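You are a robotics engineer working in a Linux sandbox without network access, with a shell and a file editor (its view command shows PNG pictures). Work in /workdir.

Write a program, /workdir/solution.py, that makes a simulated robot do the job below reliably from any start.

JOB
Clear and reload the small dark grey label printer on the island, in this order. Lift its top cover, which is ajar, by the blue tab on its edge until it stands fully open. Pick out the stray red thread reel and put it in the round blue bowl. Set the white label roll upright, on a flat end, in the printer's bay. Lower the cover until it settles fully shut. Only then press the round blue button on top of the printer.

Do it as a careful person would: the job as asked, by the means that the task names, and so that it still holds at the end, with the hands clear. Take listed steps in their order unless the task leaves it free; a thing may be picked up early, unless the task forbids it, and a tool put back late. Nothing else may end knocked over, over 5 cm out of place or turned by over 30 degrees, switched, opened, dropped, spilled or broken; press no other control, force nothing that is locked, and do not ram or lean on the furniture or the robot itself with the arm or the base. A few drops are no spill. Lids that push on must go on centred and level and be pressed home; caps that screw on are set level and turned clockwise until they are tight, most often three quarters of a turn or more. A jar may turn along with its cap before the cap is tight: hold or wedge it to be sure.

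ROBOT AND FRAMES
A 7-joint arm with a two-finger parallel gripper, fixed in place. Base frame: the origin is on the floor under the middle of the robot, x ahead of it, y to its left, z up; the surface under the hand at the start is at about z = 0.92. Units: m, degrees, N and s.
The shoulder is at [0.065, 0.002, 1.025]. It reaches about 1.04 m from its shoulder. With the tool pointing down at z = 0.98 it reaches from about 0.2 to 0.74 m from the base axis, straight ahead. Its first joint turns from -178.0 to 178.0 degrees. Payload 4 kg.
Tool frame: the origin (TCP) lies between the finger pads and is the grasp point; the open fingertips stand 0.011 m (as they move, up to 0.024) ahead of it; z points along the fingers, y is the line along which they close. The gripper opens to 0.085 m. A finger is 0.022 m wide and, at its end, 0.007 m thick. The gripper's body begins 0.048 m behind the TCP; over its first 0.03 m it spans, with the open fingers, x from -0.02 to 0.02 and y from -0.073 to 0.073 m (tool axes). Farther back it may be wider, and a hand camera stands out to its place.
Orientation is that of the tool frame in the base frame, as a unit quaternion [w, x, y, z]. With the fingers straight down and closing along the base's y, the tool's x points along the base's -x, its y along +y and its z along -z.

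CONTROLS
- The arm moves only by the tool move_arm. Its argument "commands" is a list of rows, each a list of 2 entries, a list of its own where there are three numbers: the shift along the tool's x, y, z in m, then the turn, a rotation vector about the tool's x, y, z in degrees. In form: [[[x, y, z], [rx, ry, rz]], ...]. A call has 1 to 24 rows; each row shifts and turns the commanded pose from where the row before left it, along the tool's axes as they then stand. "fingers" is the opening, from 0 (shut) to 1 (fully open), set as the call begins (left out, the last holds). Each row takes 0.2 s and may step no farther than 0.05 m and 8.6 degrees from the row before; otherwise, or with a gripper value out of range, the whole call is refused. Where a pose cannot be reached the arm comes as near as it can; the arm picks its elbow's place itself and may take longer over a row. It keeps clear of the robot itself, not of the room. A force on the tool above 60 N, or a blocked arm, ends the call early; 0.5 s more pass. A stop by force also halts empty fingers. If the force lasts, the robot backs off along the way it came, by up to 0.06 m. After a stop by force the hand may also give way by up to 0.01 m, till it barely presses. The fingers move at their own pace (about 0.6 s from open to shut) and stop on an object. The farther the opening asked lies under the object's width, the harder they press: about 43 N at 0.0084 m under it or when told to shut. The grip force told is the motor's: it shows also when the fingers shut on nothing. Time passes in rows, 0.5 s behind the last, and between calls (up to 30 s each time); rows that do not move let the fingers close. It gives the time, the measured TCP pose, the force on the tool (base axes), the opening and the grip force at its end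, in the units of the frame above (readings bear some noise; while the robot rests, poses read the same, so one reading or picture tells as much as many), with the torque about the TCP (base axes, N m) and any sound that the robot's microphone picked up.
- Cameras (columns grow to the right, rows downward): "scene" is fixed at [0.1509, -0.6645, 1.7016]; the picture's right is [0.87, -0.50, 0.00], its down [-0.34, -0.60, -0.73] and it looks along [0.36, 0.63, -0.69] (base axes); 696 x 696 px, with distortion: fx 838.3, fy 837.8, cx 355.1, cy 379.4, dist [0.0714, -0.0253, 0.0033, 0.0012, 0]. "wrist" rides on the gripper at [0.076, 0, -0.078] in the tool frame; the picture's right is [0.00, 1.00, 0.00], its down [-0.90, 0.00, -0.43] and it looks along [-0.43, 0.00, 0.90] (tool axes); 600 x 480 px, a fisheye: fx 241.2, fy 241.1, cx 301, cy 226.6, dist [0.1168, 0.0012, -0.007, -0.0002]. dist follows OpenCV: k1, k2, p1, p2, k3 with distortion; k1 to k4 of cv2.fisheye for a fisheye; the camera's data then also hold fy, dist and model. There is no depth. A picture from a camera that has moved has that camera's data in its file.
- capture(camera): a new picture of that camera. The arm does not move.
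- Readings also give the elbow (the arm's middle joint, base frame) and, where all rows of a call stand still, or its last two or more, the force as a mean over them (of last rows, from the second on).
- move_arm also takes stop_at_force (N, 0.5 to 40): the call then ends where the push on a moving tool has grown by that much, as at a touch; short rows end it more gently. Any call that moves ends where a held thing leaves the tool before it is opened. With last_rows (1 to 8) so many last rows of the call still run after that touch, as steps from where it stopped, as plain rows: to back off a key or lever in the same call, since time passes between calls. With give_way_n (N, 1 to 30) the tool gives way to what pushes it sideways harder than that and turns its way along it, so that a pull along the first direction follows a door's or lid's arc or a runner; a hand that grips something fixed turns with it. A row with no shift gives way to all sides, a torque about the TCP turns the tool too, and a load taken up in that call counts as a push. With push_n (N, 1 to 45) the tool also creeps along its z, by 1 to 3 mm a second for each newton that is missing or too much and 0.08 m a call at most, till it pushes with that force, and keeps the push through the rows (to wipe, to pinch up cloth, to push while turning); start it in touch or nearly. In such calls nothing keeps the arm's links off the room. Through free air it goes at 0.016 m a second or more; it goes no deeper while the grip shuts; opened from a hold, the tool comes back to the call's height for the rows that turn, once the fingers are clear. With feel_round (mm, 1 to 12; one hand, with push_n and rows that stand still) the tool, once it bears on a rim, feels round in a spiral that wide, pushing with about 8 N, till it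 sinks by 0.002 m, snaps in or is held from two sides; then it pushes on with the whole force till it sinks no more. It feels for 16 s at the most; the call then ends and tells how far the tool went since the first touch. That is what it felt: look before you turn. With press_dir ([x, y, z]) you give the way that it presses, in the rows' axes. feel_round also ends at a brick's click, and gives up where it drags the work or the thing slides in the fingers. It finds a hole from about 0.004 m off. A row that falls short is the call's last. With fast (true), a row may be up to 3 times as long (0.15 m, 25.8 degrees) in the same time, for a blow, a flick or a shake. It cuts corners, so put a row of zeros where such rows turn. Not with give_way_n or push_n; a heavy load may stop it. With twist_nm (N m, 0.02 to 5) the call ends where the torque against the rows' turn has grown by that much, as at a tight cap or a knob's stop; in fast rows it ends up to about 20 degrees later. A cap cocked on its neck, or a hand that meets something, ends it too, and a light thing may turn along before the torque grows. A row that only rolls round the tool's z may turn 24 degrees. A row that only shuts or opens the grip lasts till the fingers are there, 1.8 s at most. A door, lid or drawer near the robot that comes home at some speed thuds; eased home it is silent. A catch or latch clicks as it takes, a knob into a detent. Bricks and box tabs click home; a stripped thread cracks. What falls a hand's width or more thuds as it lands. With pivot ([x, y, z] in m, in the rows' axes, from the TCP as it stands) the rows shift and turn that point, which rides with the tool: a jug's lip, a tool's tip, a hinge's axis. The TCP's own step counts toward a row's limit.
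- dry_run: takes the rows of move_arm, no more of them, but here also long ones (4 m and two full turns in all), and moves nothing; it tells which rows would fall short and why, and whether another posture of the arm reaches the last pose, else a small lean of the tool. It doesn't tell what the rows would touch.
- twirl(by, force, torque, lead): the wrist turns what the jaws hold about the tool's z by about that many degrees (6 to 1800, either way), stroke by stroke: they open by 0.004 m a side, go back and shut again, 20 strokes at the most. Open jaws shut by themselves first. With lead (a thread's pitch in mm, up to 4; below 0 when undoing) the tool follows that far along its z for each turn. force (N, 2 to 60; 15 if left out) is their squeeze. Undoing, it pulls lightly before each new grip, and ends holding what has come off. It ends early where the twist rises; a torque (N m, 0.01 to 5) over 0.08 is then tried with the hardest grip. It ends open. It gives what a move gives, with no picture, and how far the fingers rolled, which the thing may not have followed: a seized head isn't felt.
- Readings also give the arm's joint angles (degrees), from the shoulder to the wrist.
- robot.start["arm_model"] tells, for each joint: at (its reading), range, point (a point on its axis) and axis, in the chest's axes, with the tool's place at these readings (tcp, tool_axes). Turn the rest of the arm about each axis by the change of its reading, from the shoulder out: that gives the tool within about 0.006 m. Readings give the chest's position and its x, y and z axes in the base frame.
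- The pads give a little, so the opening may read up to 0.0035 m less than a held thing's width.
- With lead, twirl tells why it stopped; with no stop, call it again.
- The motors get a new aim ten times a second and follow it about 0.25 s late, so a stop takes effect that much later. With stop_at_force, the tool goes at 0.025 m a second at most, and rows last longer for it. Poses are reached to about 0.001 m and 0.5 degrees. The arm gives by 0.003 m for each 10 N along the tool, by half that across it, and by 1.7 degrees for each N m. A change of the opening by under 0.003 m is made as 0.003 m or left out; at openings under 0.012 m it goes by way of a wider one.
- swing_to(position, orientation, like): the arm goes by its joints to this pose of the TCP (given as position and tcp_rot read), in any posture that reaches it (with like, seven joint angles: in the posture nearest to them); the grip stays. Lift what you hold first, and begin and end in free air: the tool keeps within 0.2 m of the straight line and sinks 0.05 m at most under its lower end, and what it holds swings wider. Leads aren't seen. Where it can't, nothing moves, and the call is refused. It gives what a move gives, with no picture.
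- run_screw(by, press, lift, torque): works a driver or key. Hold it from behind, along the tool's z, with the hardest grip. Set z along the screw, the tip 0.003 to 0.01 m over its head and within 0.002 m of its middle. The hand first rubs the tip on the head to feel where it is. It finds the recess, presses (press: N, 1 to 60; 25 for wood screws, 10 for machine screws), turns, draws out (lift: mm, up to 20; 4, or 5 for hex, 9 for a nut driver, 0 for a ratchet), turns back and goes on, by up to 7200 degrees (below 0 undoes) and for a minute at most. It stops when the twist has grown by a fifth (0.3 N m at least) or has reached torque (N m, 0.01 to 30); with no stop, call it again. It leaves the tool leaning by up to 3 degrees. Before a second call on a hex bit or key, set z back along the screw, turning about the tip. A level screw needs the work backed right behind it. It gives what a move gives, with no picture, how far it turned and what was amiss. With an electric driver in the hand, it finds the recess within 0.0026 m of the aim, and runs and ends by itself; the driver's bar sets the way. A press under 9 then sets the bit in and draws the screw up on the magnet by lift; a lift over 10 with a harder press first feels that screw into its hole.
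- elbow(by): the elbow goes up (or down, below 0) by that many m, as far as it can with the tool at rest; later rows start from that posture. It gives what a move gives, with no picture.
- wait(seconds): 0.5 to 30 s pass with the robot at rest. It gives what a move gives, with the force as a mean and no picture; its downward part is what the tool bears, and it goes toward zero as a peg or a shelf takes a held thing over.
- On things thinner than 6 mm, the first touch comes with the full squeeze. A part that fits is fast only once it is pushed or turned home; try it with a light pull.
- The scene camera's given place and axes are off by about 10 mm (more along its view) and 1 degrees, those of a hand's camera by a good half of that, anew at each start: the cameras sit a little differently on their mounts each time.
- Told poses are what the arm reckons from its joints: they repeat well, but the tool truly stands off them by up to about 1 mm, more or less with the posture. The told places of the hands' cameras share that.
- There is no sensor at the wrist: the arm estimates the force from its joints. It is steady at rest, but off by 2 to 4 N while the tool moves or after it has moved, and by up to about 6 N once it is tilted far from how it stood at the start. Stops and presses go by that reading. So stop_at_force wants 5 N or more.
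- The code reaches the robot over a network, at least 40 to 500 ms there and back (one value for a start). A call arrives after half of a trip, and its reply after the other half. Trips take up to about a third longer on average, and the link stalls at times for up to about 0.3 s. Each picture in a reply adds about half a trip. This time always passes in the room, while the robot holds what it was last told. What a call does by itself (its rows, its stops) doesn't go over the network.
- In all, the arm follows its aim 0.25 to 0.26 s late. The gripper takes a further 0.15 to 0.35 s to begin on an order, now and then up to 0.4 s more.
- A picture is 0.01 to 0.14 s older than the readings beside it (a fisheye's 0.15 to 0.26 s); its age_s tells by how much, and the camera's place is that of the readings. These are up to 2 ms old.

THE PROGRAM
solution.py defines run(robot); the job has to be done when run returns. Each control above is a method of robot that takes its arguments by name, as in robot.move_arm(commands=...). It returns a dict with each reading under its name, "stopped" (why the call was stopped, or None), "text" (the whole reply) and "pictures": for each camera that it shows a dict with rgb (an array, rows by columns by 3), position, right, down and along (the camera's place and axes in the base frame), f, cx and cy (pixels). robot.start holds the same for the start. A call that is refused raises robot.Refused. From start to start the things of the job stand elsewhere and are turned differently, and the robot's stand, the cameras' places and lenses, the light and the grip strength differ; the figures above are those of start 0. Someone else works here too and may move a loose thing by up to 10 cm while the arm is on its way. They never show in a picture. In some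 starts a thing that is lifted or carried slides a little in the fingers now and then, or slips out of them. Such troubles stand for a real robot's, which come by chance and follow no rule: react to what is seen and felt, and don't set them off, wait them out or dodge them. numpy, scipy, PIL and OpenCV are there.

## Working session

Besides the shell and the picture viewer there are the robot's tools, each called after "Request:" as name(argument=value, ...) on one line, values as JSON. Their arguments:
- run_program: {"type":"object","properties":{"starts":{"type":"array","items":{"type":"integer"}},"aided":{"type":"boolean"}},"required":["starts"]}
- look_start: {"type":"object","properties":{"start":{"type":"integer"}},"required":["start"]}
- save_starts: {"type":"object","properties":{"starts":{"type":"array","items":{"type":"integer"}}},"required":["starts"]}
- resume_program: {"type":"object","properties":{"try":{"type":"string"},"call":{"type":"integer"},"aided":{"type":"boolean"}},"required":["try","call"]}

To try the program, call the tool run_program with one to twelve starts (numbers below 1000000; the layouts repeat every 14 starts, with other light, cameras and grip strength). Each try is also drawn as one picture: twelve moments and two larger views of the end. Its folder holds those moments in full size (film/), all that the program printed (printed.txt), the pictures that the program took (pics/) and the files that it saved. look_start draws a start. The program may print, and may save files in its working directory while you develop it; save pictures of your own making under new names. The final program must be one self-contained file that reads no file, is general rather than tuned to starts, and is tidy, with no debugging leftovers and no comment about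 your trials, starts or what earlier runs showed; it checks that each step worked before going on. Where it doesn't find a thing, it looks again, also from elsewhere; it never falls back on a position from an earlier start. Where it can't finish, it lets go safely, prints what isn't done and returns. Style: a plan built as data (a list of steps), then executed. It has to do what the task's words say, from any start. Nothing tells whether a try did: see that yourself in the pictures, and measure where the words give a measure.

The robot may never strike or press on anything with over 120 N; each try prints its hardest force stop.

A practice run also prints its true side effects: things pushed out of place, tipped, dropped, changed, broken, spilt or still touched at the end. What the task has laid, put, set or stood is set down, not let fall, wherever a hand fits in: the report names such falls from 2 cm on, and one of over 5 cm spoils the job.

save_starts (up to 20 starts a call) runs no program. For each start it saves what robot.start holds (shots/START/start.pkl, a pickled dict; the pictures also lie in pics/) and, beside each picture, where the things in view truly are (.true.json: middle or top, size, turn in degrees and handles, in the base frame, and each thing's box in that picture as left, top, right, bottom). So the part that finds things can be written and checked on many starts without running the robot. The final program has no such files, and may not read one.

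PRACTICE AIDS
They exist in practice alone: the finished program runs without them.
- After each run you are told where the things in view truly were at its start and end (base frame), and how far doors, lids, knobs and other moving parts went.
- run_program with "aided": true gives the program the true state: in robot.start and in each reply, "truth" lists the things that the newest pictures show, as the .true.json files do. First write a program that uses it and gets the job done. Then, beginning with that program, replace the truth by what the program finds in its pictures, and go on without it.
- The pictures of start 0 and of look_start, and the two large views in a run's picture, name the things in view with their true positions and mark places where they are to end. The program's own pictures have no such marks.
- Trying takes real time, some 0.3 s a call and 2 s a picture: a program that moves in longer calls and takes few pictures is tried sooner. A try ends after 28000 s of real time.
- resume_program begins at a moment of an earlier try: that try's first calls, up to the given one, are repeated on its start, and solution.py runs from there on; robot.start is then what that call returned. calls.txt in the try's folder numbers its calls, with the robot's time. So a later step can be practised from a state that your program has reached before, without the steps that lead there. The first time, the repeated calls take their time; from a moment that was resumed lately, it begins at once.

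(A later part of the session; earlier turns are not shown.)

```bash
cd /workdir && cat src/eyes.py
```

```text
# ---------------------------------------------------------------- seeing

COUNTER = 0.92
COUNTER_TINT = np.array([1.05, 1.0, 0.875])
SIDES = np.array([level(angle)[:2] for angle in range(0, 360, 15)]).T


def circle(centre, axis, radius, n=32):
    axis = axis / np.linalg.norm(axis)
    u = np.cross(axis, np.eye(3)[np.argmin(np.abs(axis))])
    u /= np.linalg.norm(u)
    angles = np.linspace(0, 2 * np.pi, n, endpoint=False)[:, None]
    return centre + radius * (np.cos(angles) * u + np.sin(angles) * np.cross(axis, u))


def cylinder(centre, axis, radius, length):
    return np.vstack([circle(centre + end * length / 2 * axis, axis, radius) for end in (-1, 1)])


def extent(pixels):
    """How far an outline reaches in each of 24 directions; convex shapes are compared by this."""
    return (pixels @ SIDES).max(axis=0)


def rms(values):
    return float(np.sqrt(np.mean(np.square(values))))


def balanced(rgb):
    """The picture without its colour cast, judged by the beige counter that fills most of it."""
    lit = rgb[(rgb[..., 1] > 90) & (rgb.max(axis=-1) < 250)]
    gains = COUNTER_TINT / np.median(lit / lit[:, 1:2], axis=0) if len(lit) else 1.0
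    return np.ascontiguousarray(np.clip(rgb * np.clip(gains, 0.8, 1.25), 0, 255), np.uint8)


def disc(width):
    return cv2.getStructuringElement(cv2.MORPH_ELLIPSE, (width, width))


class Blob:
    """A patch of one colour in a picture."""

    def __init__(self, outline):
        self.outline, self.is_core = cv2.convexHull(outline.astype(np.float32))[:, 0].astype(float), False
        self.filled = cv2.contourArea(outline.astype(np.float32)) / cv2.contourArea(self.outline.astype(np.float32))
        self.extent = extent(self.outline)
        self.middle = 2 * SIDES @ self.extent / SIDES.shape[1]
        widths = self.extent + np.roll(self.extent, SIDES.shape[1] // 2)
        self.length, self.width = widths.max(), widths.min()

    def spokes(self):
        return self.outline[np.argmax(self.outline @ SIDES, axis=0)] - self.middle


class View:
    """A picture of the fisheye hand camera. mount corrects the camera's told place and axes."""

    def __init__(self, picture, mount):
        self.picture, self.mount = picture, mount
        self.rgb = balanced(np.asarray(picture["rgb"], np.float32))
        self.hsv = cv2.cvtColor(cv2.GaussianBlur(self.rgb, (0, 0), 0.7), cv2.COLOR_RGB2HSV)
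        self.focal = np.array([picture["f"], picture["fy"]])
        self.middle = np.array([picture["cx"], picture["cy"]])

    def pose(self):
        axes = np.array([self.picture[name] for name in ("right", "down", "along")]).T
        return (self.picture["position"] + axes @ self.mount[:3],
                axes @ Rotation.from_rotvec(self.mount[3:]).as_matrix())

    def bend(self, angle):
        return angle * np.polyval([*self.picture["dist"][::-1], 1.0], angle ** 2)

    def project(self, points):
        eye, axes = self.pose()
        q = (points - eye) @ axes
        aside = np.maximum(np.hypot(q[..., 0], q[..., 1]), 1e-9)
        scale = self.bend(np.minimum(np.arctan2(aside, q[..., 2]), 1.5)) / aside
        return q[..., :2] * scale[..., None] * self.focal + self.middle

    def on_level(self, pixel, z):
        """The point at height z that this pixel shows."""
        eye, axes = self.pose()
        flat = (pixel - self.middle) / self.focal
        bent, angles = max(np.linalg.norm(flat), 1e-9), np.linspace(0, 1.5, 300)
        angle = np.interp(bent, self.bend(angles), angles)
        ray = axes @ np.append(flat / bent * np.sin(angle), np.cos(angle))
        return eye + ray * (z - eye[2]) / min(ray[2], -1e-3)

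    def pixel_size(self, point):
        return np.linalg.norm(point - self.pose()[0]) / self.focal[0]

    def sample(self, image, points):
        """The image's values where a 2-D grid of points shows."""
        return self.pick(image.astype(np.float32), self.project(points))

    @staticmethod
    def pick(image, pixels):
        return cv2.remap(image, pixels.astype(np.float32), None, cv2.INTER_LINEAR)

    def misfit(self, points, blob):
        return extent(self.project(points)) - blob.extent

    def blobs(self, strength):
        """The patches where strength is above zero, outlined to a third of a pixel."""
        fine = cv2.resize(strength.astype(np.float32), None, fx=3, fy=3, interpolation=cv2.INTER_LINEAR)
        outlines, nesting = cv2.findContours((fine > 0).astype(np.uint8), cv2.RETR_CCOMP, cv2.CHAIN_APPROX_SIMPLE)
        return [Blob((outline[:, 0] - 1) / 3.0) for i, outline in enumerate(outlines)
                if nesting[0, i, 3] < 0 and cv2.contourArea(outline) > 9 * 12]

    def channels(self):
        return np.moveaxis(self.rgb.astype(np.float32), -1, 0)

    def cyan_blobs(self):
        red, green, blue = self.channels()
        strength = np.minimum(blue - 1.35 * red - 22, green - 0.5 * (red + blue) + 4)
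        return self.blobs(cv2.morphologyEx(strength, cv2.MORPH_CLOSE, disc(5)))    # over the lettering

    def red_blobs(self):
        red, green, blue = self.channels()
        return self.blobs(np.minimum(red - 1.5 * green - 6, 0.13 * red + 4 - np.abs(green - blue)))

    def warmth(self):
        """The smoothed picture, and how much redder than blue it is."""
        rgb = cv2.GaussianBlur(self.rgb.astype(np.float32), (0, 0), 0.6)
        return rgb, (rgb[..., 0] - rgb[..., 2]) / (rgb[..., 0] + rgb[..., 2] + 20)

    def white_blobs(self):
        """Solid white patches with crisp edges, which the glare on the counter lacks."""
        (rgb, warmth), patches = self.warmth(), []
        for limit in (0.06, 0.04, 0.02):
            white = np.minimum(np.minimum(limit - warmth, warmth + 0.09), (rgb[..., 1] - 125) / 500)
            for blob in self.blobs(cv2.morphologyEx(white, cv2.MORPH_OPEN, disc(5))):
                if blob.filled < 0.9 or any(np.all(blob.middle @ SIDES < patch.extent) for patch in patches):
                    continue
                spokes = blob.spokes()
                step = 2.0 * spokes / np.linalg.norm(spokes, axis=1, keepdims=True)
                inner, outer = (self.pick(rgb, blob.middle + (spokes + side * step)[None])[0] for side in (-1, 1))
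                if np.percentile(inner[:, 2] - outer[:, 2], 25) > 18:
                    patches.append(blob)
        return patches

    def core_blobs(self):
        """Tan patches with even white all round them: the card core in one end of the roll."""
        rgb, warmth = self.warmth()
        above_rim = warmth - cv2.morphologyEx(warmth, cv2.MORPH_OPEN, disc(45))
        cores = []
        for blob in self.blobs(above_rim - np.maximum(0.05, 0.5 * cv2.dilate(above_rim, disc(5)))):
            if blob.length > 60:
                continue
            core, rim = (self.pick(rgb, blob.middle + share * blob.spokes()[None])[0] + 1 for share in (0.4, 1.85))
            white = np.median(rim, axis=0)
            red, green, blue = np.median(core, axis=0) / white
            tan = 0.65 < red < 1.02 and 0.78 < green / red < 0.97 and 0.5 < blue / red < 0.83
            even = np.ptp(rim[:, 2] / rim[:, 0]) < 0.12 and np.abs(rim[:, 2] / white[2] - 1).max() < 0.2
            if tan and even and white[1] > 70 and 0.76 < white[2] / white[0] < 1.2:
                blob.is_core = True
                cores.append(blob)
        return cores


# ---------------------------------------------------------------- the printer

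ACROSS = np.array([0.0, 1.0, 0.0])
HINGE_HEIGHT = 0.063
BUTTON = np.array([-0.106, -0.030, 0.003])      # middle of its top, in the printer's frame
BAY = np.array([-0.043, 0.0, -0.051])           # middle of its floor
BAY_HALF = np.array([0.037, 0.045])
TAB_OUT, TAB_TOP, TAB_UNDER = 0.084, 0.0055, -0.001
BUTTON_SHAPE = cylinder(BUTTON - 0.002 * UP, UP, 0.0091, 0.004)
TAB_SHAPE = np.array([[-TAB_OUT, 0.0, 0.0022] + np.array([x, y, z]) * ([0.0024, 0.0188, 0.0017] + 0.0015 * face)
                      for x in (-1, 1) for y in (-1, 1) for z in (-1, 1) for face in np.eye(3)])


class Printer:
    """The printer's frame lies on the middle of the hinge: x to the back, y to the left, z up."""

    def __init__(self, hinge, yaw, cover):
        self.hinge, self.yaw, self.cover = np.array(hinge), yaw, cover
        self.axes = turn(UP, yaw)

    def point(self, local):
        return self.hinge + np.asarray(local) @ self.axes.T

    def on_cover(self, local, angle):
        return self.point(np.asarray(local) @ turn(ACROSS, angle).T)

    def shapes(self):
        return self.point(BUTTON_SHAPE), self.on_cover(TAB_SHAPE, self.cover)

    def has_in_bay(self, point):
        offset = (point - self.hinge) @ self.axes - BAY
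        return bool(np.all(np.abs(offset[:2]) < BAY_HALF) and offset[2] < 0.05)

    def room_for(self, fingers, body):
        """The least distance of finger points from the bay's walls, and of the rest from deck and cover."""
        fingers, body = ((points - self.hinge) @ self.axes for points in (fingers, body))
        return min((BAY_HALF - np.abs(fingers - BAY)[:, :2]).min(), body[:, 2].min() + 0.003,
                   -0.003 - (body @ turn(ACROSS, self.cover) @ UP).max())

    def sightings(self, view, within):
        """(view, part, blob) for the button (part 0) and the tab (part 1) where they are expected."""
        blobs, found = view.cyan_blobs(), []
        for part, shape in enumerate(self.shapes()):
            errors = [rms(view.misfit(shape, blob)) * view.pixel_size(shape[0]) for blob in blobs]
            if blobs and min(errors) < within:
                found.append((view, part, blobs[int(np.argmin(errors))]))
        return found

    def cover_seen(self, view):
        """The cover's angle in this view, or None if the tab doesn't show."""
        seen = np.array([blob.extent for blob in view.cyan_blobs()]).reshape(-1, SIDES.shape[1])
        fits = []
        for angle in np.arange(-4.0, 116.0, 0.25):
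            tab = self.on_cover(TAB_SHAPE, angle)
            errors = np.sqrt(np.mean((seen - extent(view.project(tab))) ** 2, axis=1))
            fits.append((errors.min(initial=np.inf) * view.pixel_size(tab[0]), angle))
        error, angle = min(fits)
        return angle if error < 0.0025 else None

    def lamp_lit(self, view):
        deck = np.stack(np.meshgrid(np.arange(-0.125, -0.09, 0.001), np.arange(-0.015, 0.045, 0.001),
                                    [-0.003]), axis=-1)[:, :, 0]
        red, green, _ = np.moveaxis(view.sample(view.rgb, self.point(deck)), -1, 0)
        return np.count_nonzero((green > red + 10) & (green > np.median(green) + 60)) > 8


def fit_printer(guess, sightings, mount=None):
    """The printer that explains the sightings best, and the error left in pixels.

    With mount given, the camera's seat on the hand is fitted as well, in place."""
    def errors(x):
        printer = Printer(x[:3] / 1000, x[3], x[4])
        expected = [[(printer.hinge[2] - COUNTER - HINGE_HEIGHT) / 0.0015]]
        if mount is not None:
            mount[:] = x[5:] / 1000
            expected += [mount[:3] / 0.006, mount[3:] / 0.01]
        shapes = printer.shapes()
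        return np.concatenate([0.5 * view.misfit(shapes[part], blob) for view, part, blob in sightings] + expected)

    start = np.r_[guess.hinge * 1000, guess.yaw, guess.cover, [] if mount is None else mount * 1000]
    x = least_squares(errors, start, loss="soft_l1", f_scale=0.5, max_nfev=40).x
    return Printer(x[:3] / 1000, x[3], x[4]), 2 * rms(errors(x)[:SIDES.shape[1] * len(sightings)])


def spot_printer(view):
    """The printer, from a round and a bar-shaped blue patch that stand like its button and tab."""
    blobs, guesses = view.cyan_blobs(), []
    for button in blobs:
        place = view.on_level(button.middle, COUNTER + HINGE_HEIGHT + BUTTON[2])
        if not 0.013 < button.length * view.pixel_size(place) < 0.025 or button.width < 0.55 * button.length:
            continue
        for tab in (blob for blob in blobs if blob.length > 2.2 * blob.width):
            for angle in range(0, 111, 5):
                offset = turn(ACROSS, angle) @ [-TAB_OUT, 0.0, 0.0] - BUTTON
                seen = view.on_level(tab.middle, place[2] + offset[2]) - place
                if abs(np.linalg.norm(seen) - np.linalg.norm(offset)) < 0.012:
                    yaw = wrap(heading(seen) - heading(offset))
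                    guess = Printer(place - turn(UP, yaw) @ BUTTON, yaw, angle)
                    guesses.append((rms(view.misfit(guess.shapes()[1], tab)), guess,
                                    [(view, 0, button), (view, 1, tab)]))
    if not guesses:
        return None
    printer, error = fit_printer(*min(guesses, key=lambda guess: guess[0])[1:])
    return printer if error < 1.2 else None


# ---------------------------------------------------------------- the loose things

BOWL_RADIUS, BOWL_HEIGHT, BOWL_FLOOR = 0.054, 0.056, 0.006
CORE_RADIUS = 0.008


def spot_bowl(view):
    """The middle of the pale blue bowl's rim, or None."""
    pale = cv2.inRange(view.hsv, (92, 32, 80), (112, 128, 255)) / 255.0
    rim, steps = COUNTER + BOWL_HEIGHT, np.arange(-0.4, 0.4, 0.004)
    ground = at_height(view.pose()[0], rim) + np.stack(np.meshgrid(steps, steps, [0.0]), axis=-1)[:, :, 0]
    radius = 0.004 * np.hypot(*np.mgrid[-17:18, -17:18])
    inside, outside = (radius > 0.03) & (radius < 0.05), (radius > 0.058) & (radius < 0.068)
    score = cv2.filter2D(view.sample(pale, ground), -1, inside / inside.sum() - outside / outside.sum())
    if score.max() < 0.4:
        return None
    centre = ground.reshape(-1, 3)[np.argmax(score)]
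    spokes, radii = circle(np.zeros(3), UP, 1.0, 72), np.arange(0.03, 0.075, 0.0005)
    for _ in range(2):
        along = view.sample(pale, centre + spokes[:, None] * radii[:, None])
        drop = cv2.filter2D(along, -1, np.r_[np.ones(8), -np.ones(8)][None] / 8)
        edge = (centre + spokes * radii[np.argmax(drop, axis=1), None])[drop.max(axis=1) > 0.6, :2]
        if len(edge) < 30:
            return None
        fit = least_squares(lambda c: np.linalg.norm(edge - c, axis=1) - BOWL_RADIUS, centre[:2],
                            loss="cauchy", f_scale=0.002)
        centre = at_height(fit.x, rim)
    return centre if np.count_nonzero(np.abs(fit.fun) < 0.005) >= 36 else None


class Thing:
    """A short cylinder, the reel or the roll, at a place and with its axis in some direction."""

    name = radius = None
    sizes = None                     # of its outline: the greatest length, the least and greatest width
    length, tolerance = 0.04, 0.002

    def __init__(self, centre, axis=UP):
        self.centre, self.axis = np.array(centre, float), axis / np.linalg.norm(axis)
        self.shows_core = False

    @property
    def upright(self):
        return abs(self.axis[2]) > 0.85

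    @property
    def half_height(self):
        return self.length / 2 * abs(self.axis[2]) + self.radius * np.hypot(*self.axis[:2])

    def body(self, margin=0.0):
        return cylinder(self.centre, self.axis, self.radius + margin, self.length + 2 * margin)

    def misfit(self, view, blob):
        if not blob.is_core:
            return view.misfit(self.body(), blob)
        end = np.sign(self.axis @ (view.pose()[0] - self.centre)) * self.length / 2
        return view.misfit(circle(self.centre + end * self.axis, self.axis, CORE_RADIUS), blob)

    @classmethod
    def spot(cls, view, z, near=None):
        """(place, blob) for each patch that could be this thing with its middle at about height z."""
        found = []
        for blob in cls.blobs(view):
            place = view.on_level(blob.middle, z + cls.length / 2 * blob.is_core)
            size = view.pixel_size(place)
            longest, narrowest, widest = (0.026, 0.003, 0.024) if blob.is_core else cls.sizes
            if (blob.length * size < longest and narrowest < blob.width * size < widest
                    and blob.length * size > 0.011 and (near is None or apart(place, near) < 0.15)):
                found.append((at_height(place, z), blob))
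        return sorted(found, key=lambda item: (not item[1].is_core,
                                               -item[1].width if near is None else apart(item[0], near)))

    @classmethod
    def fit(cls, near, sightings):
        """The pose, standing or lying, that explains (view, blob) pairs best, and its error in metres."""
        def posed(x):
            return cls(x[:3] / 100, level(10 * x[3]) if len(x) > 3 else UP)

        def errors(x):
            thing = posed(x)
            return np.concatenate([thing.misfit(view, blob) for view, blob in sightings])

        fits = [least_squares(errors, np.r_[near * 100, start], loss="cauchy", f_scale=1.0, max_nfev=30)
                for start in ([], [0.0], [4.5], [9.0], [13.5])]
        best = min(fits, key=lambda fit: fit.cost * (1.0 if len(fit.x) == 3 else 1.15))
        print("costs", [round(f.cost, 1) for f in fits], [round(f.x[-1] * 10) for f in fits[1:]])  # DEV
        thing = posed(best.x)
        thing.shows_core = any(blob.is_core for _, blob in sightings)
        return thing, np.median(np.abs(best.fun)) * sightings[0][0].pixel_size(thing.centre)

    def shifted_to(self, view):
        """This thing moved sideways to where the view shows it, or None if it doesn't show like that."""
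        for _, blob in self.spot(view, self.centre[2], self.centre)[:1]:
            def moved(x):
                return type(self)(at_height(x / 100, self.centre[2]), self.axis)

            fit = least_squares(lambda x: moved(x).misfit(view, blob), self.centre[:2] * 100,
                                loss="cauchy", f_scale=1.5)
            if np.median(np.abs(fit.fun)) * view.pixel_size(moved(fit.x).centre) < 1.5 * self.tolerance:
                return moved(fit.x)
        return None


class Reel(Thing):
    name, radius, sizes = "reel", 0.014, (0.065, 0.02, 0.045)

    @staticmethod
    def blobs(view):
        return view.red_blobs()


class Roll(Thing):
    name, radius, sizes = "roll", 0.022, (0.08, 0.034, 0.066)

    @staticmethod
    def blobs(view):
        cores = view.core_blobs()
        return cores + [blob for blob in view.white_blobs()
                        if not any(np.all(core.extent < blob.extent) for core in cores)]


def clutter(views, points, ignore=None):
    """For each point of a 2-D grid, from 0 to 1: how sure the views are that it isn't bare counter."""
    scores = []
    for view in views:
        counter = cv2.inRange(view.hsv, (8, 18, 95), (35, 115, 255)) > 0
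        white = cv2.inRange(view.hsv, (0, 0, 170), (180, 30, 255)) > 0
        edges = cv2.dilate(cv2.Canny(view.rgb, 90, 170), np.ones((5, 5), np.uint8)) > 0
        busy = np.where(edges | ~(counter | white), 1.0, np.where(counter, 0.0, 0.2)).astype(np.float32)
        if ignore is not None:
            cv2.fillConvexPoly(busy, cv2.convexHull(view.project(ignore).astype(np.int32)), 0.0)
        scores.append(1.0 - view.sample(1.0 - busy, points))
    return np.min(scores, axis=0)
```

```bash
cd /workdir && cat src/job.py | head -420
```

```text
# ---------------------------------------------------------------- the job

CARRY, OVER_COVER, HOVER, LOOKOUT = 1.06, 1.14, 1.12, 1.2       # heights of the TCP
LOOKOUTS = [(10, 0.36), (-30, 0.42), (-65, 0.36), (45, 0.36), (-45, 0.55), (-10, 0.52), (25, 0.52)]
PRINTER_VIEWS = [((-0.075, 0.0, 0.1), 0), ((-0.05, 0.03, 0.1), -50), ((-0.085, -0.03, 0.1), -110)]
CAGE = 0.02                          # the gap in which the tab rides loosely between the fingertips
FULLY_OPEN = 110.0
SQUEEZE = 0.012                      # how far under a thing's width the fingers are told to close
DESCENT = 0.075                      # the last stretch down, gone by feel
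PUSHES = (13, 25, 40)                # N; a catch or key is pressed no harder than it takes
TIP_OVER = 62.0                      # degrees; raised this far, a lying roll falls onto its end

Grip = namedtuple("Grip", "cost R width gap shift turned room")


class Job:
    """What the robot knows about the things, and the actions and checks that the plan is made of."""

    def __init__(self, robot):
        self.robot, self.hand = robot, Hand(robot)
        self.mount = np.zeros(6)
        self.printer = self.bowl = self.held = self.grip = self.taken_at = self.missed_at = None
        self.last_seen, self.tight_spots = {}, 0
        self.latched = self.clicked = self.flipped = False

    # -- getting about

    def holding(self):
        return (self.held is not None and self.hand.reply["grip_force"] > 8
                and self.hand.gap > self.grip.width - SQUEEZE + 0.003)

    def expect(self, stop):
        """Raises Trouble if a move was cut short or what the hand carried is gone."""
        if self.held is not None:
            self.last_seen[type(self.held)] = self.hand.p
            if not self.holding():
                raise Trouble(f"the {self.held.name} slipped out of the fingers")
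        if stop:
            raise Trouble(stop)

    def clear_height(self, a, b):
        if self.printer is None:
            return OVER_COVER
        edge = self.printer.on_cover([[-TAB_OUT, y, 0.0] for y in (-0.05, 0.0, 0.05)], self.printer.cover)
        near = min(apart(point, on_way) for point in edge for on_way in np.linspace(a, b, 30)) < 0.06
        return OVER_COVER if near and self.printer.cover > 35 else CARRY

    def rise(self, z):
        hand = self.hand
        if hand.p[2] < z - 0.002:
            self.expect(hand.fly(at_height(hand.p, z), hand.R, step=0.02))

    def travel(self, p, R, gap=None):
        """Rises, crosses over what stands on the counter, and comes down to p."""
        hand = self.hand
        height = self.clear_height(hand.p, p)
        self.rise(height)
        fingers = {} if gap is None else {"fingers": gap / FULL_GAP}
        self.expect(hand.fly(at_height(p, max(p[2], height)), R, step=0.02 if self.held else 0.035, **fingers))
        if p[2] < height:
            self.expect(hand.fly(p, R, step=0.025))

    def feel_down(self, p, force, step=0.004):
        """Goes down to p or to the first touch that is felt twice. Returns the height reached."""
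        hand = self.hand
        for _ in range(4):
            before = hand.p[2]
            stop = hand.move(p, hand.within_reach(p, hand.R), step=step, stop_at_force=force)
            self.expect(None)
            if not stop or hand.p[2] < p[2] + 0.014 or before - hand.p[2] < 0.003:
                break
        return hand.p[2]

    def press(self, point, step):
        """Presses down on point with shut fingers, harder each time, until it clicks."""
        hand, top = self.hand, point + tip_length(0.0) * UP
        heard = len(hand.sounds)
        for force in PUSHES:
            hand.move(top - 0.018 * UP, step=step, stop_at_force=force)
            if any("click" in sound for sound in hand.sounds[heard:]):
                return True
        return False

    # -- looking

    def look(self):
        self.hand.take(self.robot.wait(seconds=0.5))
        return View(self.robot.capture(camera="wrist")["pictures"]["wrist"], self.mount)

    def look_from(self, p, R):
        self.travel(p, R, None if self.held else FULL_GAP)
        return self.look()

    def views(self, hint=None):
        """Pictures from over the hint, if there is one, and then from all round, nearest first."""
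        hand = self.hand
        if hint is not None:
            yield self.look_from(at_height(hint, HOVER), hand.twisted(hint))
        places = [at_height(hand.shoulder + reach * level(bearing), LOOKOUT) for bearing, reach in LOOKOUTS]
        while places:
            places.sort(key=lambda place: -apart(place, hand.p))
            p = places.pop()
            yield self.look_from(p, hand.twisted(p))

    def find_printer(self):
        """Spots the printer, then measures it and the camera's seat from several sides."""
        hand, self.printer = self.hand, None
        printer = next(filter(None, map(spot_printer, self.views())), None)
        if printer is None:
            raise Trouble("the printer is not in sight")
        self.printer, sightings, error = printer, [], np.inf
        for offset, yaw in PRINTER_VIEWS + [(None, None)]:
            if offset is None:
                p, R = self.beside_tab(0.05)
                view = self.look_from(p - 0.02 * self.printer.axes[:, 1], R)
            else:
                p = self.printer.point(offset)
                p[2] = max(p[2], self.printer.shapes()[1][:, 2].max() + 0.05)
                view = self.look_from(p, hand.facing(p, self.printer.yaw + yaw))
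            sightings += self.printer.sightings(view, 0.008 if sightings else 0.02)
            if {part for _, part, _ in sightings} == {0, 1}:
                self.printer, error = fit_printer(self.printer, sightings, self.mount)
        print("fit", self.printer.hinge, self.printer.yaw, self.printer.cover, len(sightings), error, self.mount)  # DEV
        if len(sightings) < 6 or error > 1.2:
            self.printer, self.mount[:] = None, 0.0
            raise Trouble("the pictures of the printer don't agree")

    def confirm_printer(self, view):
        if not any(part == 0 for _, part, _ in self.printer.sightings(view, 0.004)):
            self.printer = None
            raise Trouble("the printer is not where it was")

    def cover_angle(self):
        """Measures the cover's angle from the side, where the tab shows against the counter."""
        hand, printer = self.hand, self.printer
        expected = -TAB_OUT * np.cos(np.radians(printer.cover))
        for x, yaw in ((0.7 * expected - 0.025, -90), (-0.03, -90), (-0.12, -70)):
            p = printer.point((x, -0.04, 0.135))
            view = self.look_from(p, hand.facing(p, printer.yaw + yaw))
            angle = printer.cover_seen(view)
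            print("cover", angle)  # DEV
            if angle is not None:
                self.confirm_printer(view)
                printer.cover = angle
                return angle
        self.printer = None
        raise Trouble("the cover's tab is not in sight")

    def find_bowl(self):
        for view in self.views(self.bowl):
            bowl = spot_bowl(view)
            if bowl is not None and apart(bowl, self.hand.p) > 0.05:
                bowl = spot_bowl(self.look_from(at_height(bowl, HOVER), self.hand.twisted(bowl)))
            if bowl is not None:
                print("bowl", bowl)  # DEV
                self.bowl = bowl
                return
        raise Trouble("the bowl is not in sight")

    def measure(self, kind, near):
        """The reel or roll near this place, from two to four pictures, and those pictures."""
        p, sightings = at_height(near, HOVER), []
        for taken, turned in enumerate((0, 90, 135, 45), start=1):
            view = self.look_from(p, self.hand.twisted(p, CAMERA_INWARD - turned))
            for near, blob in kind.spot(view, near[2], near)[:1]:
                sightings.append((view, blob))
            if taken - len(sightings) >= 2:
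                break
            if len(sightings) < 2:
                continue
            thing, error = kind.fit(near, sightings)
            floor = self.printer.point(BAY)[2] if self.printer.has_in_bay(thing.centre) else COUNTER
            raised = thing.centre[2] - thing.half_height - floor
            print("measure", kind.name, thing.centre, thing.axis, len(sightings), error)  # DEV
            if error < kind.tolerance and -0.01 < raised < 0.08:
                thing.centre[2] -= raised if raised < 0.007 else 0.0
                self.last_seen[kind] = thing.centre
                return thing, [view for view, _ in sightings]
        return None, []

    def leads(self, kind):
        """Places worth a close look: where it was last seen, then what the lookouts show, surest first."""
        z, doubtful = COUNTER + kind.length / 2, []
        if kind in self.last_seen:
            yield at_height(self.last_seen[kind], z)
        for view in self.views():
            spotted = [(place, blob) for place, blob in kind.spot(view, z)
                       if 0.15 < apart(place, self.hand.shoulder) < 0.75]
            yield from (place for place, blob in spotted if blob.is_core)
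            doubtful += [place for place, blob in spotted if not blob.is_core]
        yield from sorted(doubtful, key=lambda place: -sum(apart(place, other) < 0.03 for other in doubtful))

    def find(self, kind):
        tried = []
        for place in self.leads(kind):
            if len(tried) < 6 and all(apart(place, other) > 0.03 for other in tried):
                tried.append(place)
                thing, views = self.measure(kind, place)
                if thing is not None:
                    return thing, views
        raise Trouble(f"the {kind.name} is not in sight")

    # -- the cover

    def at_cover(self, angle, finger, out, above):
        """The pose with a fingertip (-1 the lower, 1 the upper, 0 between them) at a place on the cover."""
        printer = self.printer
        pitch = np.interp(angle, [25, FULLY_OPEN], [55, 84])
        R = printer.axes @ turn(ACROSS, pitch - 90) @ turn(UP, -90) @ DOWN
        upward = printer.axes @ turn(ACROSS, pitch) @ UP
        tip = printer.on_cover([-out, 0.0, above], angle)
        return tip - finger * CAGE / 2 * upward - tip_length(CAGE) * R[:, 2], R

    def beside_tab(self, back):
        """The pose with the tab between the fingertips, drawn back from there by this much."""
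        angle = self.printer.cover
        pitch = np.interp(angle, [25, FULLY_OPEN], [55, 84])
        p, R = self.at_cover(angle, 0, 0.078, 0.001 - 0.002 * (pitch - angle) / 30)
        return p + back * self.printer.axes @ turn(ACROSS, max(angle, pitch)) @ [-1.0, 0.0, 0.0], R

    def swing_cover(self, to, finger, above):
        """Takes the tab loosely between the fingertips and leads it along its arc with one of them."""
        hand, start = self.hand, self.printer.cover
        self.travel(*self.beside_tab(0.035), gap=CAGE)
        self.confirm_printer(self.look())
        self.expect(hand.move(*self.beside_tab(0.0), step=0.004, stop_at_force=8))
        arc = [self.at_cover(angle, finger, 0.082, above) for angle in np.linspace(start, to, 22)]
        hand.follow(arc, step=0.01, stop_at_force=25)

    def open_cover(self):
        self.swing_cover(FULLY_OPEN + 2, -1, TAB_UNDER)
        self.printer.cover = FULLY_OPEN
        self.hand.move(*self.beside_tab(0.0), step=0.001)
        self.hand.move(*self.beside_tab(0.035), step=0.01)

    def cover_is_open(self):
        return self.cover_angle() > FULLY_OPEN - 5

    def shut_cover(self):
        hand, printer = self.hand, self.printer
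        if self.cover_angle() > 22:
            self.swing_cover(15, 1, TAB_TOP - 0.001)
            hand.move(hand.p - 0.04 * hand.R[:, 2] + 0.003 * UP, step=0.01)
            printer.cover = 15.0
            if self.cover_angle() > 22:
                raise Trouble("the cover didn't come down")
        tab = printer.point([-TAB_OUT + 0.003, 0.0, TAB_TOP])
        self.travel(tab + 0.07 * UP, hand.facing(tab, printer.yaw), gap=0.0)
        self.latched = self.press(tab, step=0.003)
        print("latched", self.latched, hand.p - tab)  # DEV

    def cover_is_shut(self):
        return self.cover_angle() < (6.0 if self.latched else 2.0)

    # -- the reel and the roll

    def plain_grips(self, thing):
        """The ways to close on a thing from above. Lying, turned 0 has the camera where its axis points."""
        hand, centre = self.hand, thing.centre
        first = hand.twist(centre, self.printer.yaw if thing.upright else heading(-thing.axis))
        for turned in range(0, 360, 15 if thing.upright else 90):
            twist = np.clip(wrap(first - turned), -MOST_TWIST, MOST_TWIST)
            cost, width, shift = 0.0002 * (MOST_TWIST - twist), 2 * thing.radius, np.zeros(3)
            if not thing.upright:
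                cost, shift = cost + (0.0, 0.25, 0.15, 0.25)[turned // 90], -0.008 * UP
                width = thing.length if turned % 180 else width
            yield Grip(cost, hand.twisted(centre, twist), width, width + 0.024, shift, turned, np.inf)

    def grips_in_bay(self, thing, grip):
        """Variants of a grip, leaning, shifted and narrower, charged for coming near walls or cover."""
        liked = 12 if type(thing) is Reel else 0      # leaning, the reel gets to a far bowl upright
        for lean, play, along in product((0, 6, 12), (0.006, 0.012, 0.02), np.arange(-0.006, 0.007, 0.003)):
            R = turn(self.printer.axes[:, 1], -lean) @ grip.R
            fingers, body = (points @ R.T for points in hand_outline(grip.width + play))
            for aside, higher in product((-1, 0, 1), (0.0, 0.006) if thing.upright else (0.002,)):
                shift = grip.shift + grip.R @ [along, aside * (play / 2 - 0.003), 0.0] + higher * UP
                room = self.printer.room_for(fingers + thing.centre + shift, body + thing.centre + shift)
                cost = (grip.cost + 100 * max(0.0, 0.004 - room) + 0.003 * abs(lean - liked)
                        + 10 * np.linalg.norm(shift - grip.shift) + 8 * (0.02 - play))
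                yield Grip(cost, R, grip.width, grip.width + play, shift, grip.turned, room)

    def choose_grip(self, thing, views):
        """The grip for which the fingers have the most room."""
        span = thing.radius + np.arange(0.008, 0.04, 0.003)
        patch = np.stack(np.meshgrid(np.arange(-0.015, 0.016, 0.003), np.r_[span, -span], [-0.01, 0.01, 0.03]), axis=-1)
        grips = []
        for grip in self.plain_grips(thing):
            if self.printer.has_in_bay(thing.centre):
                grips += self.grips_in_bay(thing, grip)
            else:
                under_fingers = thing.centre + patch.reshape(len(patch), -1, 3) * [1, 1, -1] @ grip.R.T
                grips.append(grip._replace(cost=grip.cost + clutter(views, under_fingers, thing.body(0.004)).mean()))
        best = min(grips, key=lambda grip: grip.cost)
        print("grip", round(best.cost, 3), best.turned, best.R[:, 2], best.gap, best.shift, best.room)  # DEV
        return best

    def draw_from_wall(self, thing):
        """Slides a thing toward the middle of the bay with the fingertips laid on top of it."""
        hand = self.hand
        inward = (self.printer.point(BAY) - thing.centre) * [1, 1, 0]
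        top = thing.centre + 0.1 * inward + (thing.half_height + tip_length(0.0)) * UP
        self.travel(top + 0.03 * UP, hand.facing(top, self.printer.yaw), gap=0.0)
        self.feel_down(top - 0.005 * UP, 6, step=0.003)
        hand.move(hand.p + 0.7 * inward, step=0.002, push_n=5)
        hand.p, hand.R = hand.measured()

    def pick(self, thing, grip):
        """Checks from close by that the thing is still there, grips it and lifts it."""
        hand = self.hand
        if grip.room < 0.002:
            self.tight_spots += 1
            if self.tight_spots % 3:         # every third time the grip is tried all the same
                self.draw_from_wall(thing)
                raise Trouble(f"the {thing.name} had to be drawn away from the bay's wall first")
        R = hand.within_reach(thing.centre + 0.02 * UP, grip.R)
        p = thing.centre + grip.shift - tip_length(grip.width) * R[:, 2]
        self.travel(p + 0.05 * UP, R, gap=grip.gap)
        seen = thing.shifted_to(self.look())
        print("pick", None if seen is None else seen.centre)  # DEV
        measured_twice = self.missed_at is not None and apart(self.missed_at, thing.centre) < 0.004
        if not measured_twice and (seen is None or apart(seen.centre, thing.centre) > 0.006):
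            self.missed_at = thing.centre
            raise Trouble(f"the {thing.name} doesn't show where it was")
        if self.feel_down(p, 8, step=0.005) > p[2] + 0.008:
            raise Trouble(f"the fingers met something on the way down to the {thing.name}")
        hand.set_gap(grip.width - SQUEEZE)
        self.held, self.grip, self.taken_at = thing, grip, (hand.p, hand.R)
        if not self.holding():
            raise Trouble(f"the fingers didn't get hold of the {thing.name}")
        self.rise(CARRY)

    def lane(self, goal):
        """Corners of a way to goal over the bare counter before the printer, not over other things."""
        printer = self.printer
        start, end, bowl = ((point - printer.hinge) @ printer.axes for point in (self.hand.p, goal, self.bowl))
        x = -0.17
        if type(self.held) is Roll and abs(bowl[0] - x) < 0.09 and (bowl[1] - start[1]) * (end[1] - bowl[1]) > 0:
            x = bowl[0] - 0.09
        if abs(start[1] - end[1]) < 0.1:
            return []
        return [at_height(printer.point((x, point[1], 0.0)), CARRY) for point in (start, end) if point[0] > x]

    def carry(self, floor, R):
        """Brings the held thing over floor, standing as it stood, with the hand turned like R."""
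        hand, (taken_p, taken_R) = self.hand, self.taken_at
        spin = turn(UP, heading(R[:, 1]) - heading(taken_R[:, 1]))
        p = floor + (self.held.half_height + DESCENT) * UP + spin @ (taken_p - self.held.centre) * [0, 0, 1]
        R = hand.within_reach(p - DESCENT * UP, spin @ taken_R)
        p -= tip_length(self.grip.width) * R[:, 2] * [1, 1, 0]
        for corner in self.lane(p):
            self.travel(corner, turn(UP, hand.bearing(corner) - hand.bearing(p)) @ R)
        self.travel(p, R)

    def set_down(self):
        """Lowers the held thing until it bears on what lies under it, and lets go."""
        due = self.hand.p - DESCENT * UP
        reached = self.feel_down(due - 0.01 * UP, 6)
        print("set_down", reached - due[2], self.hand.reply["force"])  # DEV
        if reached > due[2] + 0.02:
            raise Trouble(f"the {self.held.name} met something on the way down")
        self.let_go()

    def let_go(self):
        hand, self.held = self.hand, None
        hand.set_gap(self.grip.width + 0.01)
        hand.fly(hand.p + 0.045 * UP, hand.R, step=0.01)

    def free_place(self):
        """Bare counter before the printer, with room to its right for the hand lying low."""
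        hand, printer = self.hand, self.printer
        p = at_height(printer.point((-0.27, -0.12, 0.0)), LOOKOUT)
        view = self.look_from(p, hand.twisted(p))
        room = np.stack(np.meshgrid(np.arange(-0.06, 0.061, 0.005), np.arange(-0.15, 0.051, 0.005), [0.0]), axis=-1)
        places = [at_height(printer.point((-0.3, y, 0.0)), COUNTER) for y in (-0.1, -0.05, 0.0, 0.05, -0.15, -0.2)]
        return min(places, key=lambda place: round(clutter([view], place + room[:, :, 0] @ printer.axes.T).mean(), 2))

    def core_end(self, roll):
        """The lying roll's axis, pointing to the end that shows the core."""
        hand, centre = self.hand, roll.centre
        axis = max(roll.axis, -roll.axis, key=lambda axis: hand.twist(centre, heading(-axis)))
        p = centre + 0.035 * axis + 0.11 * UP
        view = self.look_from(p, hand.facing(p, heading(-axis)))
        print("core end", [blob.is_core for _, blob in Roll.spot(view, centre[2], centre)])  # DEV
        return axis if any(blob.is_core for _, blob in Roll.spot(view, centre[2], centre)) else -axis

    def turn_over(self, roll, views):
        """Takes the roll to a free place and tips it there until it settles a quarter turn on.

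        A lying roll that could only be gripped the wrong way round is just laid there."""
        hand, place = self.hand, self.free_place()
        if not roll.upright:
            roll.axis = self.core_end(roll)
        grip = self.choose_grip(roll, views)
        self.pick(roll, grip)
        self.carry(place, hand.twisted(place, 90))
        if roll.upright or grip.turned == 0:
            R = turn(level(hand.bearing(place)), TIP_OVER) @ hand.R
            middle = place + (np.hypot(roll.radius, roll.length / 2) + DESCENT) * UP
            self.expect(hand.fly(middle - (tip_length(grip.width) + grip.shift[2]) * R[:, 2], R))
        self.set_down()
        hand.fly(at_height(hand.p, HOVER), hand.R)

    def reel_to_bowl(self):
        self.last_seen.setdefault(Reel, self.printer.point(BAY))
        self.find_bowl()
        reel, views = self.find(Reel)
        if apart(reel.centre, self.bowl) < BOWL_RADIUS:
            return
        self.pick(reel, self.choose_grip(reel, views))
        for _ in range(4):
            self.carry(at_height(self.bowl, COUNTER + BOWL_FLOOR), self.hand.twisted(self.bowl))
            seen = spot_bowl(self.look())
            print("bowl held", seen)  # DEV
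            if seen is None:
                self.find_bowl()
            elif apart(seen, self.bowl) > 0.005:
                self.bowl = seen
            else:
```

```bash
cd /workdir && cat src/job.py | tail -n +421; cat src/logger.py src/lay.py src/corner.py summ.py
```

```text
                return self.set_down()
        raise Trouble("the bowl is not where it was")

    def reel_in_bowl(self):
        self.find_bowl()
        places = Reel.spot(self.look(), COUNTER + BOWL_FLOOR + Reel.length / 2, self.bowl)
        return any(apart(place, self.bowl) < BOWL_RADIUS - Reel.radius for place, _ in places)

    def roll_to_bay(self):
        roll, views = self.find(Roll)
        for _ in range(4):
            if roll.upright and (roll.shows_core or self.flipped):
                break
            self.turn_over(roll, views)
            self.flipped = self.flipped or roll.upright
            roll, views = self.find(Roll)
        if not roll.upright:
            raise Trouble("the roll is still lying")
        if not self.printer.has_in_bay(roll.centre):
            floor = self.printer.point(BAY)
            self.pick(roll, self.choose_grip(roll, views))
            self.carry(floor, self.hand.facing(floor, self.printer.yaw))
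            self.confirm_printer(self.look())
            self.set_down()

    def roll_in_bay(self):
        roll, _ = self.measure(Roll, self.printer.point(BAY) + Roll.length / 2 * UP)
        return (roll is not None and roll.upright and self.printer.has_in_bay(roll.centre)
                and roll.centre[2] < self.printer.point(BAY)[2] + roll.half_height + 0.008)

    # -- the button

    def press_button(self):
        hand, button = self.hand, self.printer.point(BUTTON)
        self.travel(button + 0.04 * UP, hand.facing(button, self.printer.yaw), gap=0.0)
        self.clicked = self.press(button, step=0.002)
        print("clicked", self.clicked, hand.p - button)  # DEV

    def button_was_pressed(self):
        p = self.printer.point((-0.08, 0.0, 0.1))
        lit = self.printer.lamp_lit(self.look_from(p, self.hand.facing(p, self.printer.yaw)))
        print("lit", lit)  # DEV
        return lit or self.clicked

    # -- when a step goes wrong

    def withdraw(self):
        """Leaves the hand empty and clear: what it still holds goes back to where it came from."""
        hand = self.hand
        try:
            if self.holding():
                p, R = self.taken_at
                if apart(hand.p, p) > 0.02:
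                    self.travel(p + DESCENT * UP, R)
                self.feel_down(at_height(hand.p, p[2] - 0.01), 6)
        except Trouble as trouble:
            print(f"While putting a thing back: {trouble}.")
        if self.held is not None:
            self.let_go()
        elif hand.p[2] < LOOKOUT - 0.03:
            hand.move(hand.p - 0.03 * hand.R[:, 2], step=0.01)
        hand.fly(at_height(hand.p, max(hand.p[2], OVER_COVER)), hand.R, step=0.02)

    def carry_out(self, step):
        """Does a step and checks it, afresh after any trouble. Returns whether it is done."""
        for _ in range(step.tries):
            try:
                if self.printer is None:
                    self.find_printer()
                step.act(self)
                if step.check(self):
                    return True
                print(f"Trying to {step.what}: the check doesn't show it done.")
            except (Trouble, self.robot.Refused) as trouble:
                print(f"Trying to {step.what}: {trouble}.")
            self.withdraw()
        return False


Step = namedtuple("Step", "what act check tries")

PLAN = [
    Step("lift the cover fully open", Job.open_cover, Job.cover_is_open, tries=4),
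    Step("put the reel in the bowl", Job.reel_to_bowl, Job.reel_in_bowl, tries=12),
    Step("stand the roll in the bay", Job.roll_to_bay, Job.roll_in_bay, tries=12),
    Step("lower the cover until it is shut", Job.shut_cover, Job.cover_is_shut, tries=4),
    Step("press the button", Job.press_button, Job.button_was_pressed, tries=3),
]


def run(robot):
    job = Job(robot)
    job.hand.swing(at_height(job.hand.shoulder + 0.36 * level(10), LOOKOUT))
    for done, step in enumerate(PLAN):
        if not job.carry_out(step):
            print("Not done: " + "; ".join(left.what for left in PLAN[done:]) + ".")
            break
    job.withdraw()


import pickle, traceback, builtins
np.set_printoptions(precision=4, suppress=True, linewidth=200)
LOG=open('log.txt','w')
def print(*a):
    builtins.print('   >>',*a,file=LOG,flush=True)
    if str(a[0])[:1].isupper(): builtins.print(*a)
class Logged:
    def __init__(s, robot):
        s.robot=robot; s.start=robot.start; s.Refused=robot.Refused; s.shots=[]; s.last=robot.start; s.n=0
    def __getattr__(s, name):
        f=getattr(s.robot,name)
        def call(**kw):
            names=[fr.name for fr in traceback.extract_stack()[:-1]]
            who='>'.join(n for n in names[len(names)-names[::-1].index('run'):] if n not in ('real_run','carry_out','follow','look','look_from'))[-60:]
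            r=f(**kw); s.n+=1
            w=lambda *a: builtins.print(*a,file=LOG,flush=True)
            if name=='capture':
                pic=r['pictures'][kw['camera']]
                s.shots.append(dict(pic,rgb=cv2.imencode('.png',pic['rgb'])[1],cam=kw['camera'],tag=who,n=s.n,truth=r.get('truth'),tcp=s.last['position'],quat=s.last['tcp_rot'],gap=s.last['finger_gap']))
                w(f'#{s.n} capture[{len(s.shots)-1}]',who)
            elif 'position' in r:
                s.last=r
                if name=='wait': return r
                extra=[l[:60] for l in r['text'].splitlines() if l.split(':')[0] not in ('mean force','clock','position','tcp_rot','force','moment','finger_gap','grip_force','joint angles','elbow',"joints allow a turn about the tool's z of",'chest position','chest axes')]
                w(f'#{s.n}',who,len(kw.get('commands',[])),*[f'{k[0]}={v:.2f}' for k,v in kw.items() if k in('fingers','stop_at_force')],'t',r['clock'],r['position'],'F',r['force'],'gap',r['finger_gap'],r['grip_force'],'q',[round(x) for x in r['joint angles']],' | '.join(extra))
            else: w(f'#{s.n}',name,r['text'])
            return r
        return call
    def save(s): pickle.dump(s.shots,open('shots.pkl','wb'))
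real_run=run
def run(robot):
    robot=Logged(robot)
    try: real_run(robot)
    finally: robot.save()


# dev harness: lay the roll on its side somewhere before the roll step (first pass only)
_roll_to_bay=Job.roll_to_bay
def lay_then(self):
    if not getattr(self,'laid',False):
        self.laid=True; hand=self.hand
        rng=np.random.default_rng(int(abs(self.mount[0])*1e7))
        roll,views=self.find(Roll)
        grip=self.choose_grip(roll,views); self.pick(roll,grip)
        place=self.printer.point((-0.3+rng.uniform(-.02,.04),rng.uniform(-.25,-0.05),0)); place[2]=COUNTER
        self.carry(place,hand.twisted(place,90))
        R=turn(level(hand.bearing(place)),62)@hand.twisted(place,90)
        hand.fly(place+(0.03+DESCENT)*UP-0.022*R[:,2],R); self.set_down(); hand.fly(at_height(hand.p,HOVER),hand.R)
        roll,views=self.find(Roll); print('Laid',roll.centre,roll.axis)
        if not roll.upright:
            grip=self.choose_grip(roll,views); self.pick(roll,grip)
            self.carry(place,hand.twisted(place,rng.uniform(0,170))); self.set_down()
    _roll_to_bay(self)
PLAN[2]=PLAN[2]._replace(act=lay_then)


# dev harness: push the reel into a corner first; stop after the reel step
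_r2b=Job.reel_to_bowl
def corner_then(self):
    if not getattr(self,'laid',False):
        self.laid=True; hand=self.hand; pr=self.printer
        k=int(round(pr.hinge[1]*20-0.8))+3*int(pr.hinge[0]>0.625)
        dx,dy=[(.022,.03),(-.022,-.03),(0,.03),(-.022,.03),(.021,-.021),(-.01,.028)][k]
        self.find_bowl(); self.last_seen[Reel]=pr.point(BAY)
        reel,views=self.find(Reel); c=reel.centre.copy()
        tip=lambda x,y: at_height(pr.point(BAY+[x,y,0]),0.941+tip_length(0))
        for a,b in (((0,-np.sign(dy)*.029),(0,dy-np.sign(dy)*.021)),((-np.sign(dx)*.0275+0,dy),(dx-np.sign(dx)*.025,dy))):
            if dx==0 and a[1]==dy: break
            if a[1]==dy and abs(dx)<0.015: pass
            p=tip(*a); p[0]=np.clip(p[0],c[0]-0.0255,c[0]+0.0255); R=hand.facing(p,0)
            if a[1]==dy: R=hand.facing(p,0); 
            self.travel(p+0.06*UP,R,gap=0.0); self.feel_down(p,8); hand.move(at_height(tip(*b),hand.p[2]),step=0.003,stop_at_force=8); hand.move(hand.p+0.06*UP,step=0.01)
        print('Wanted',dx,dy)
    _r2b(self)
PLAN[1]=PLAN[1]._replace(act=corner_then); del PLAN[2:]
import sys,glob,re
for d in sorted(glob.glob(f'runs/{sys.argv[1]}_*'),key=lambda d:int(d.split('start')[1])):
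    L=open(d+'/log.txt').read().splitlines()
    g=lambda k:[l.split(k,1)[1].strip() for l in L if l.startswith('   >> '+k)]
    fit=[f.split(']')[1].split()[:4] for f in g('fit')]
    print(d[5:],'fit',[(round(float(f[0]),1),round(float(f[1]),1),f[2],round(float(f[3]),2)) for f in fit],'cov',' '.join(g('cover')),'down',[round(float(x.split()[0])*1000,1) for x in g('set_down')],
      'err',[round(float(x.split()[-1])*1000,1) for x in g('measure')],[x[0] for x in g('latched')+g('clicked')+g('lit')],'push',sum('press>move' in l for l in L))
    for l in L:
        if 'left the tool' in l or 'thud' in l or 'fell' in l or ('stopped' in l and not re.search('set_down|press>',l)): print('     ',re.sub(r' q \[.*?\]','',l)[:200])
```

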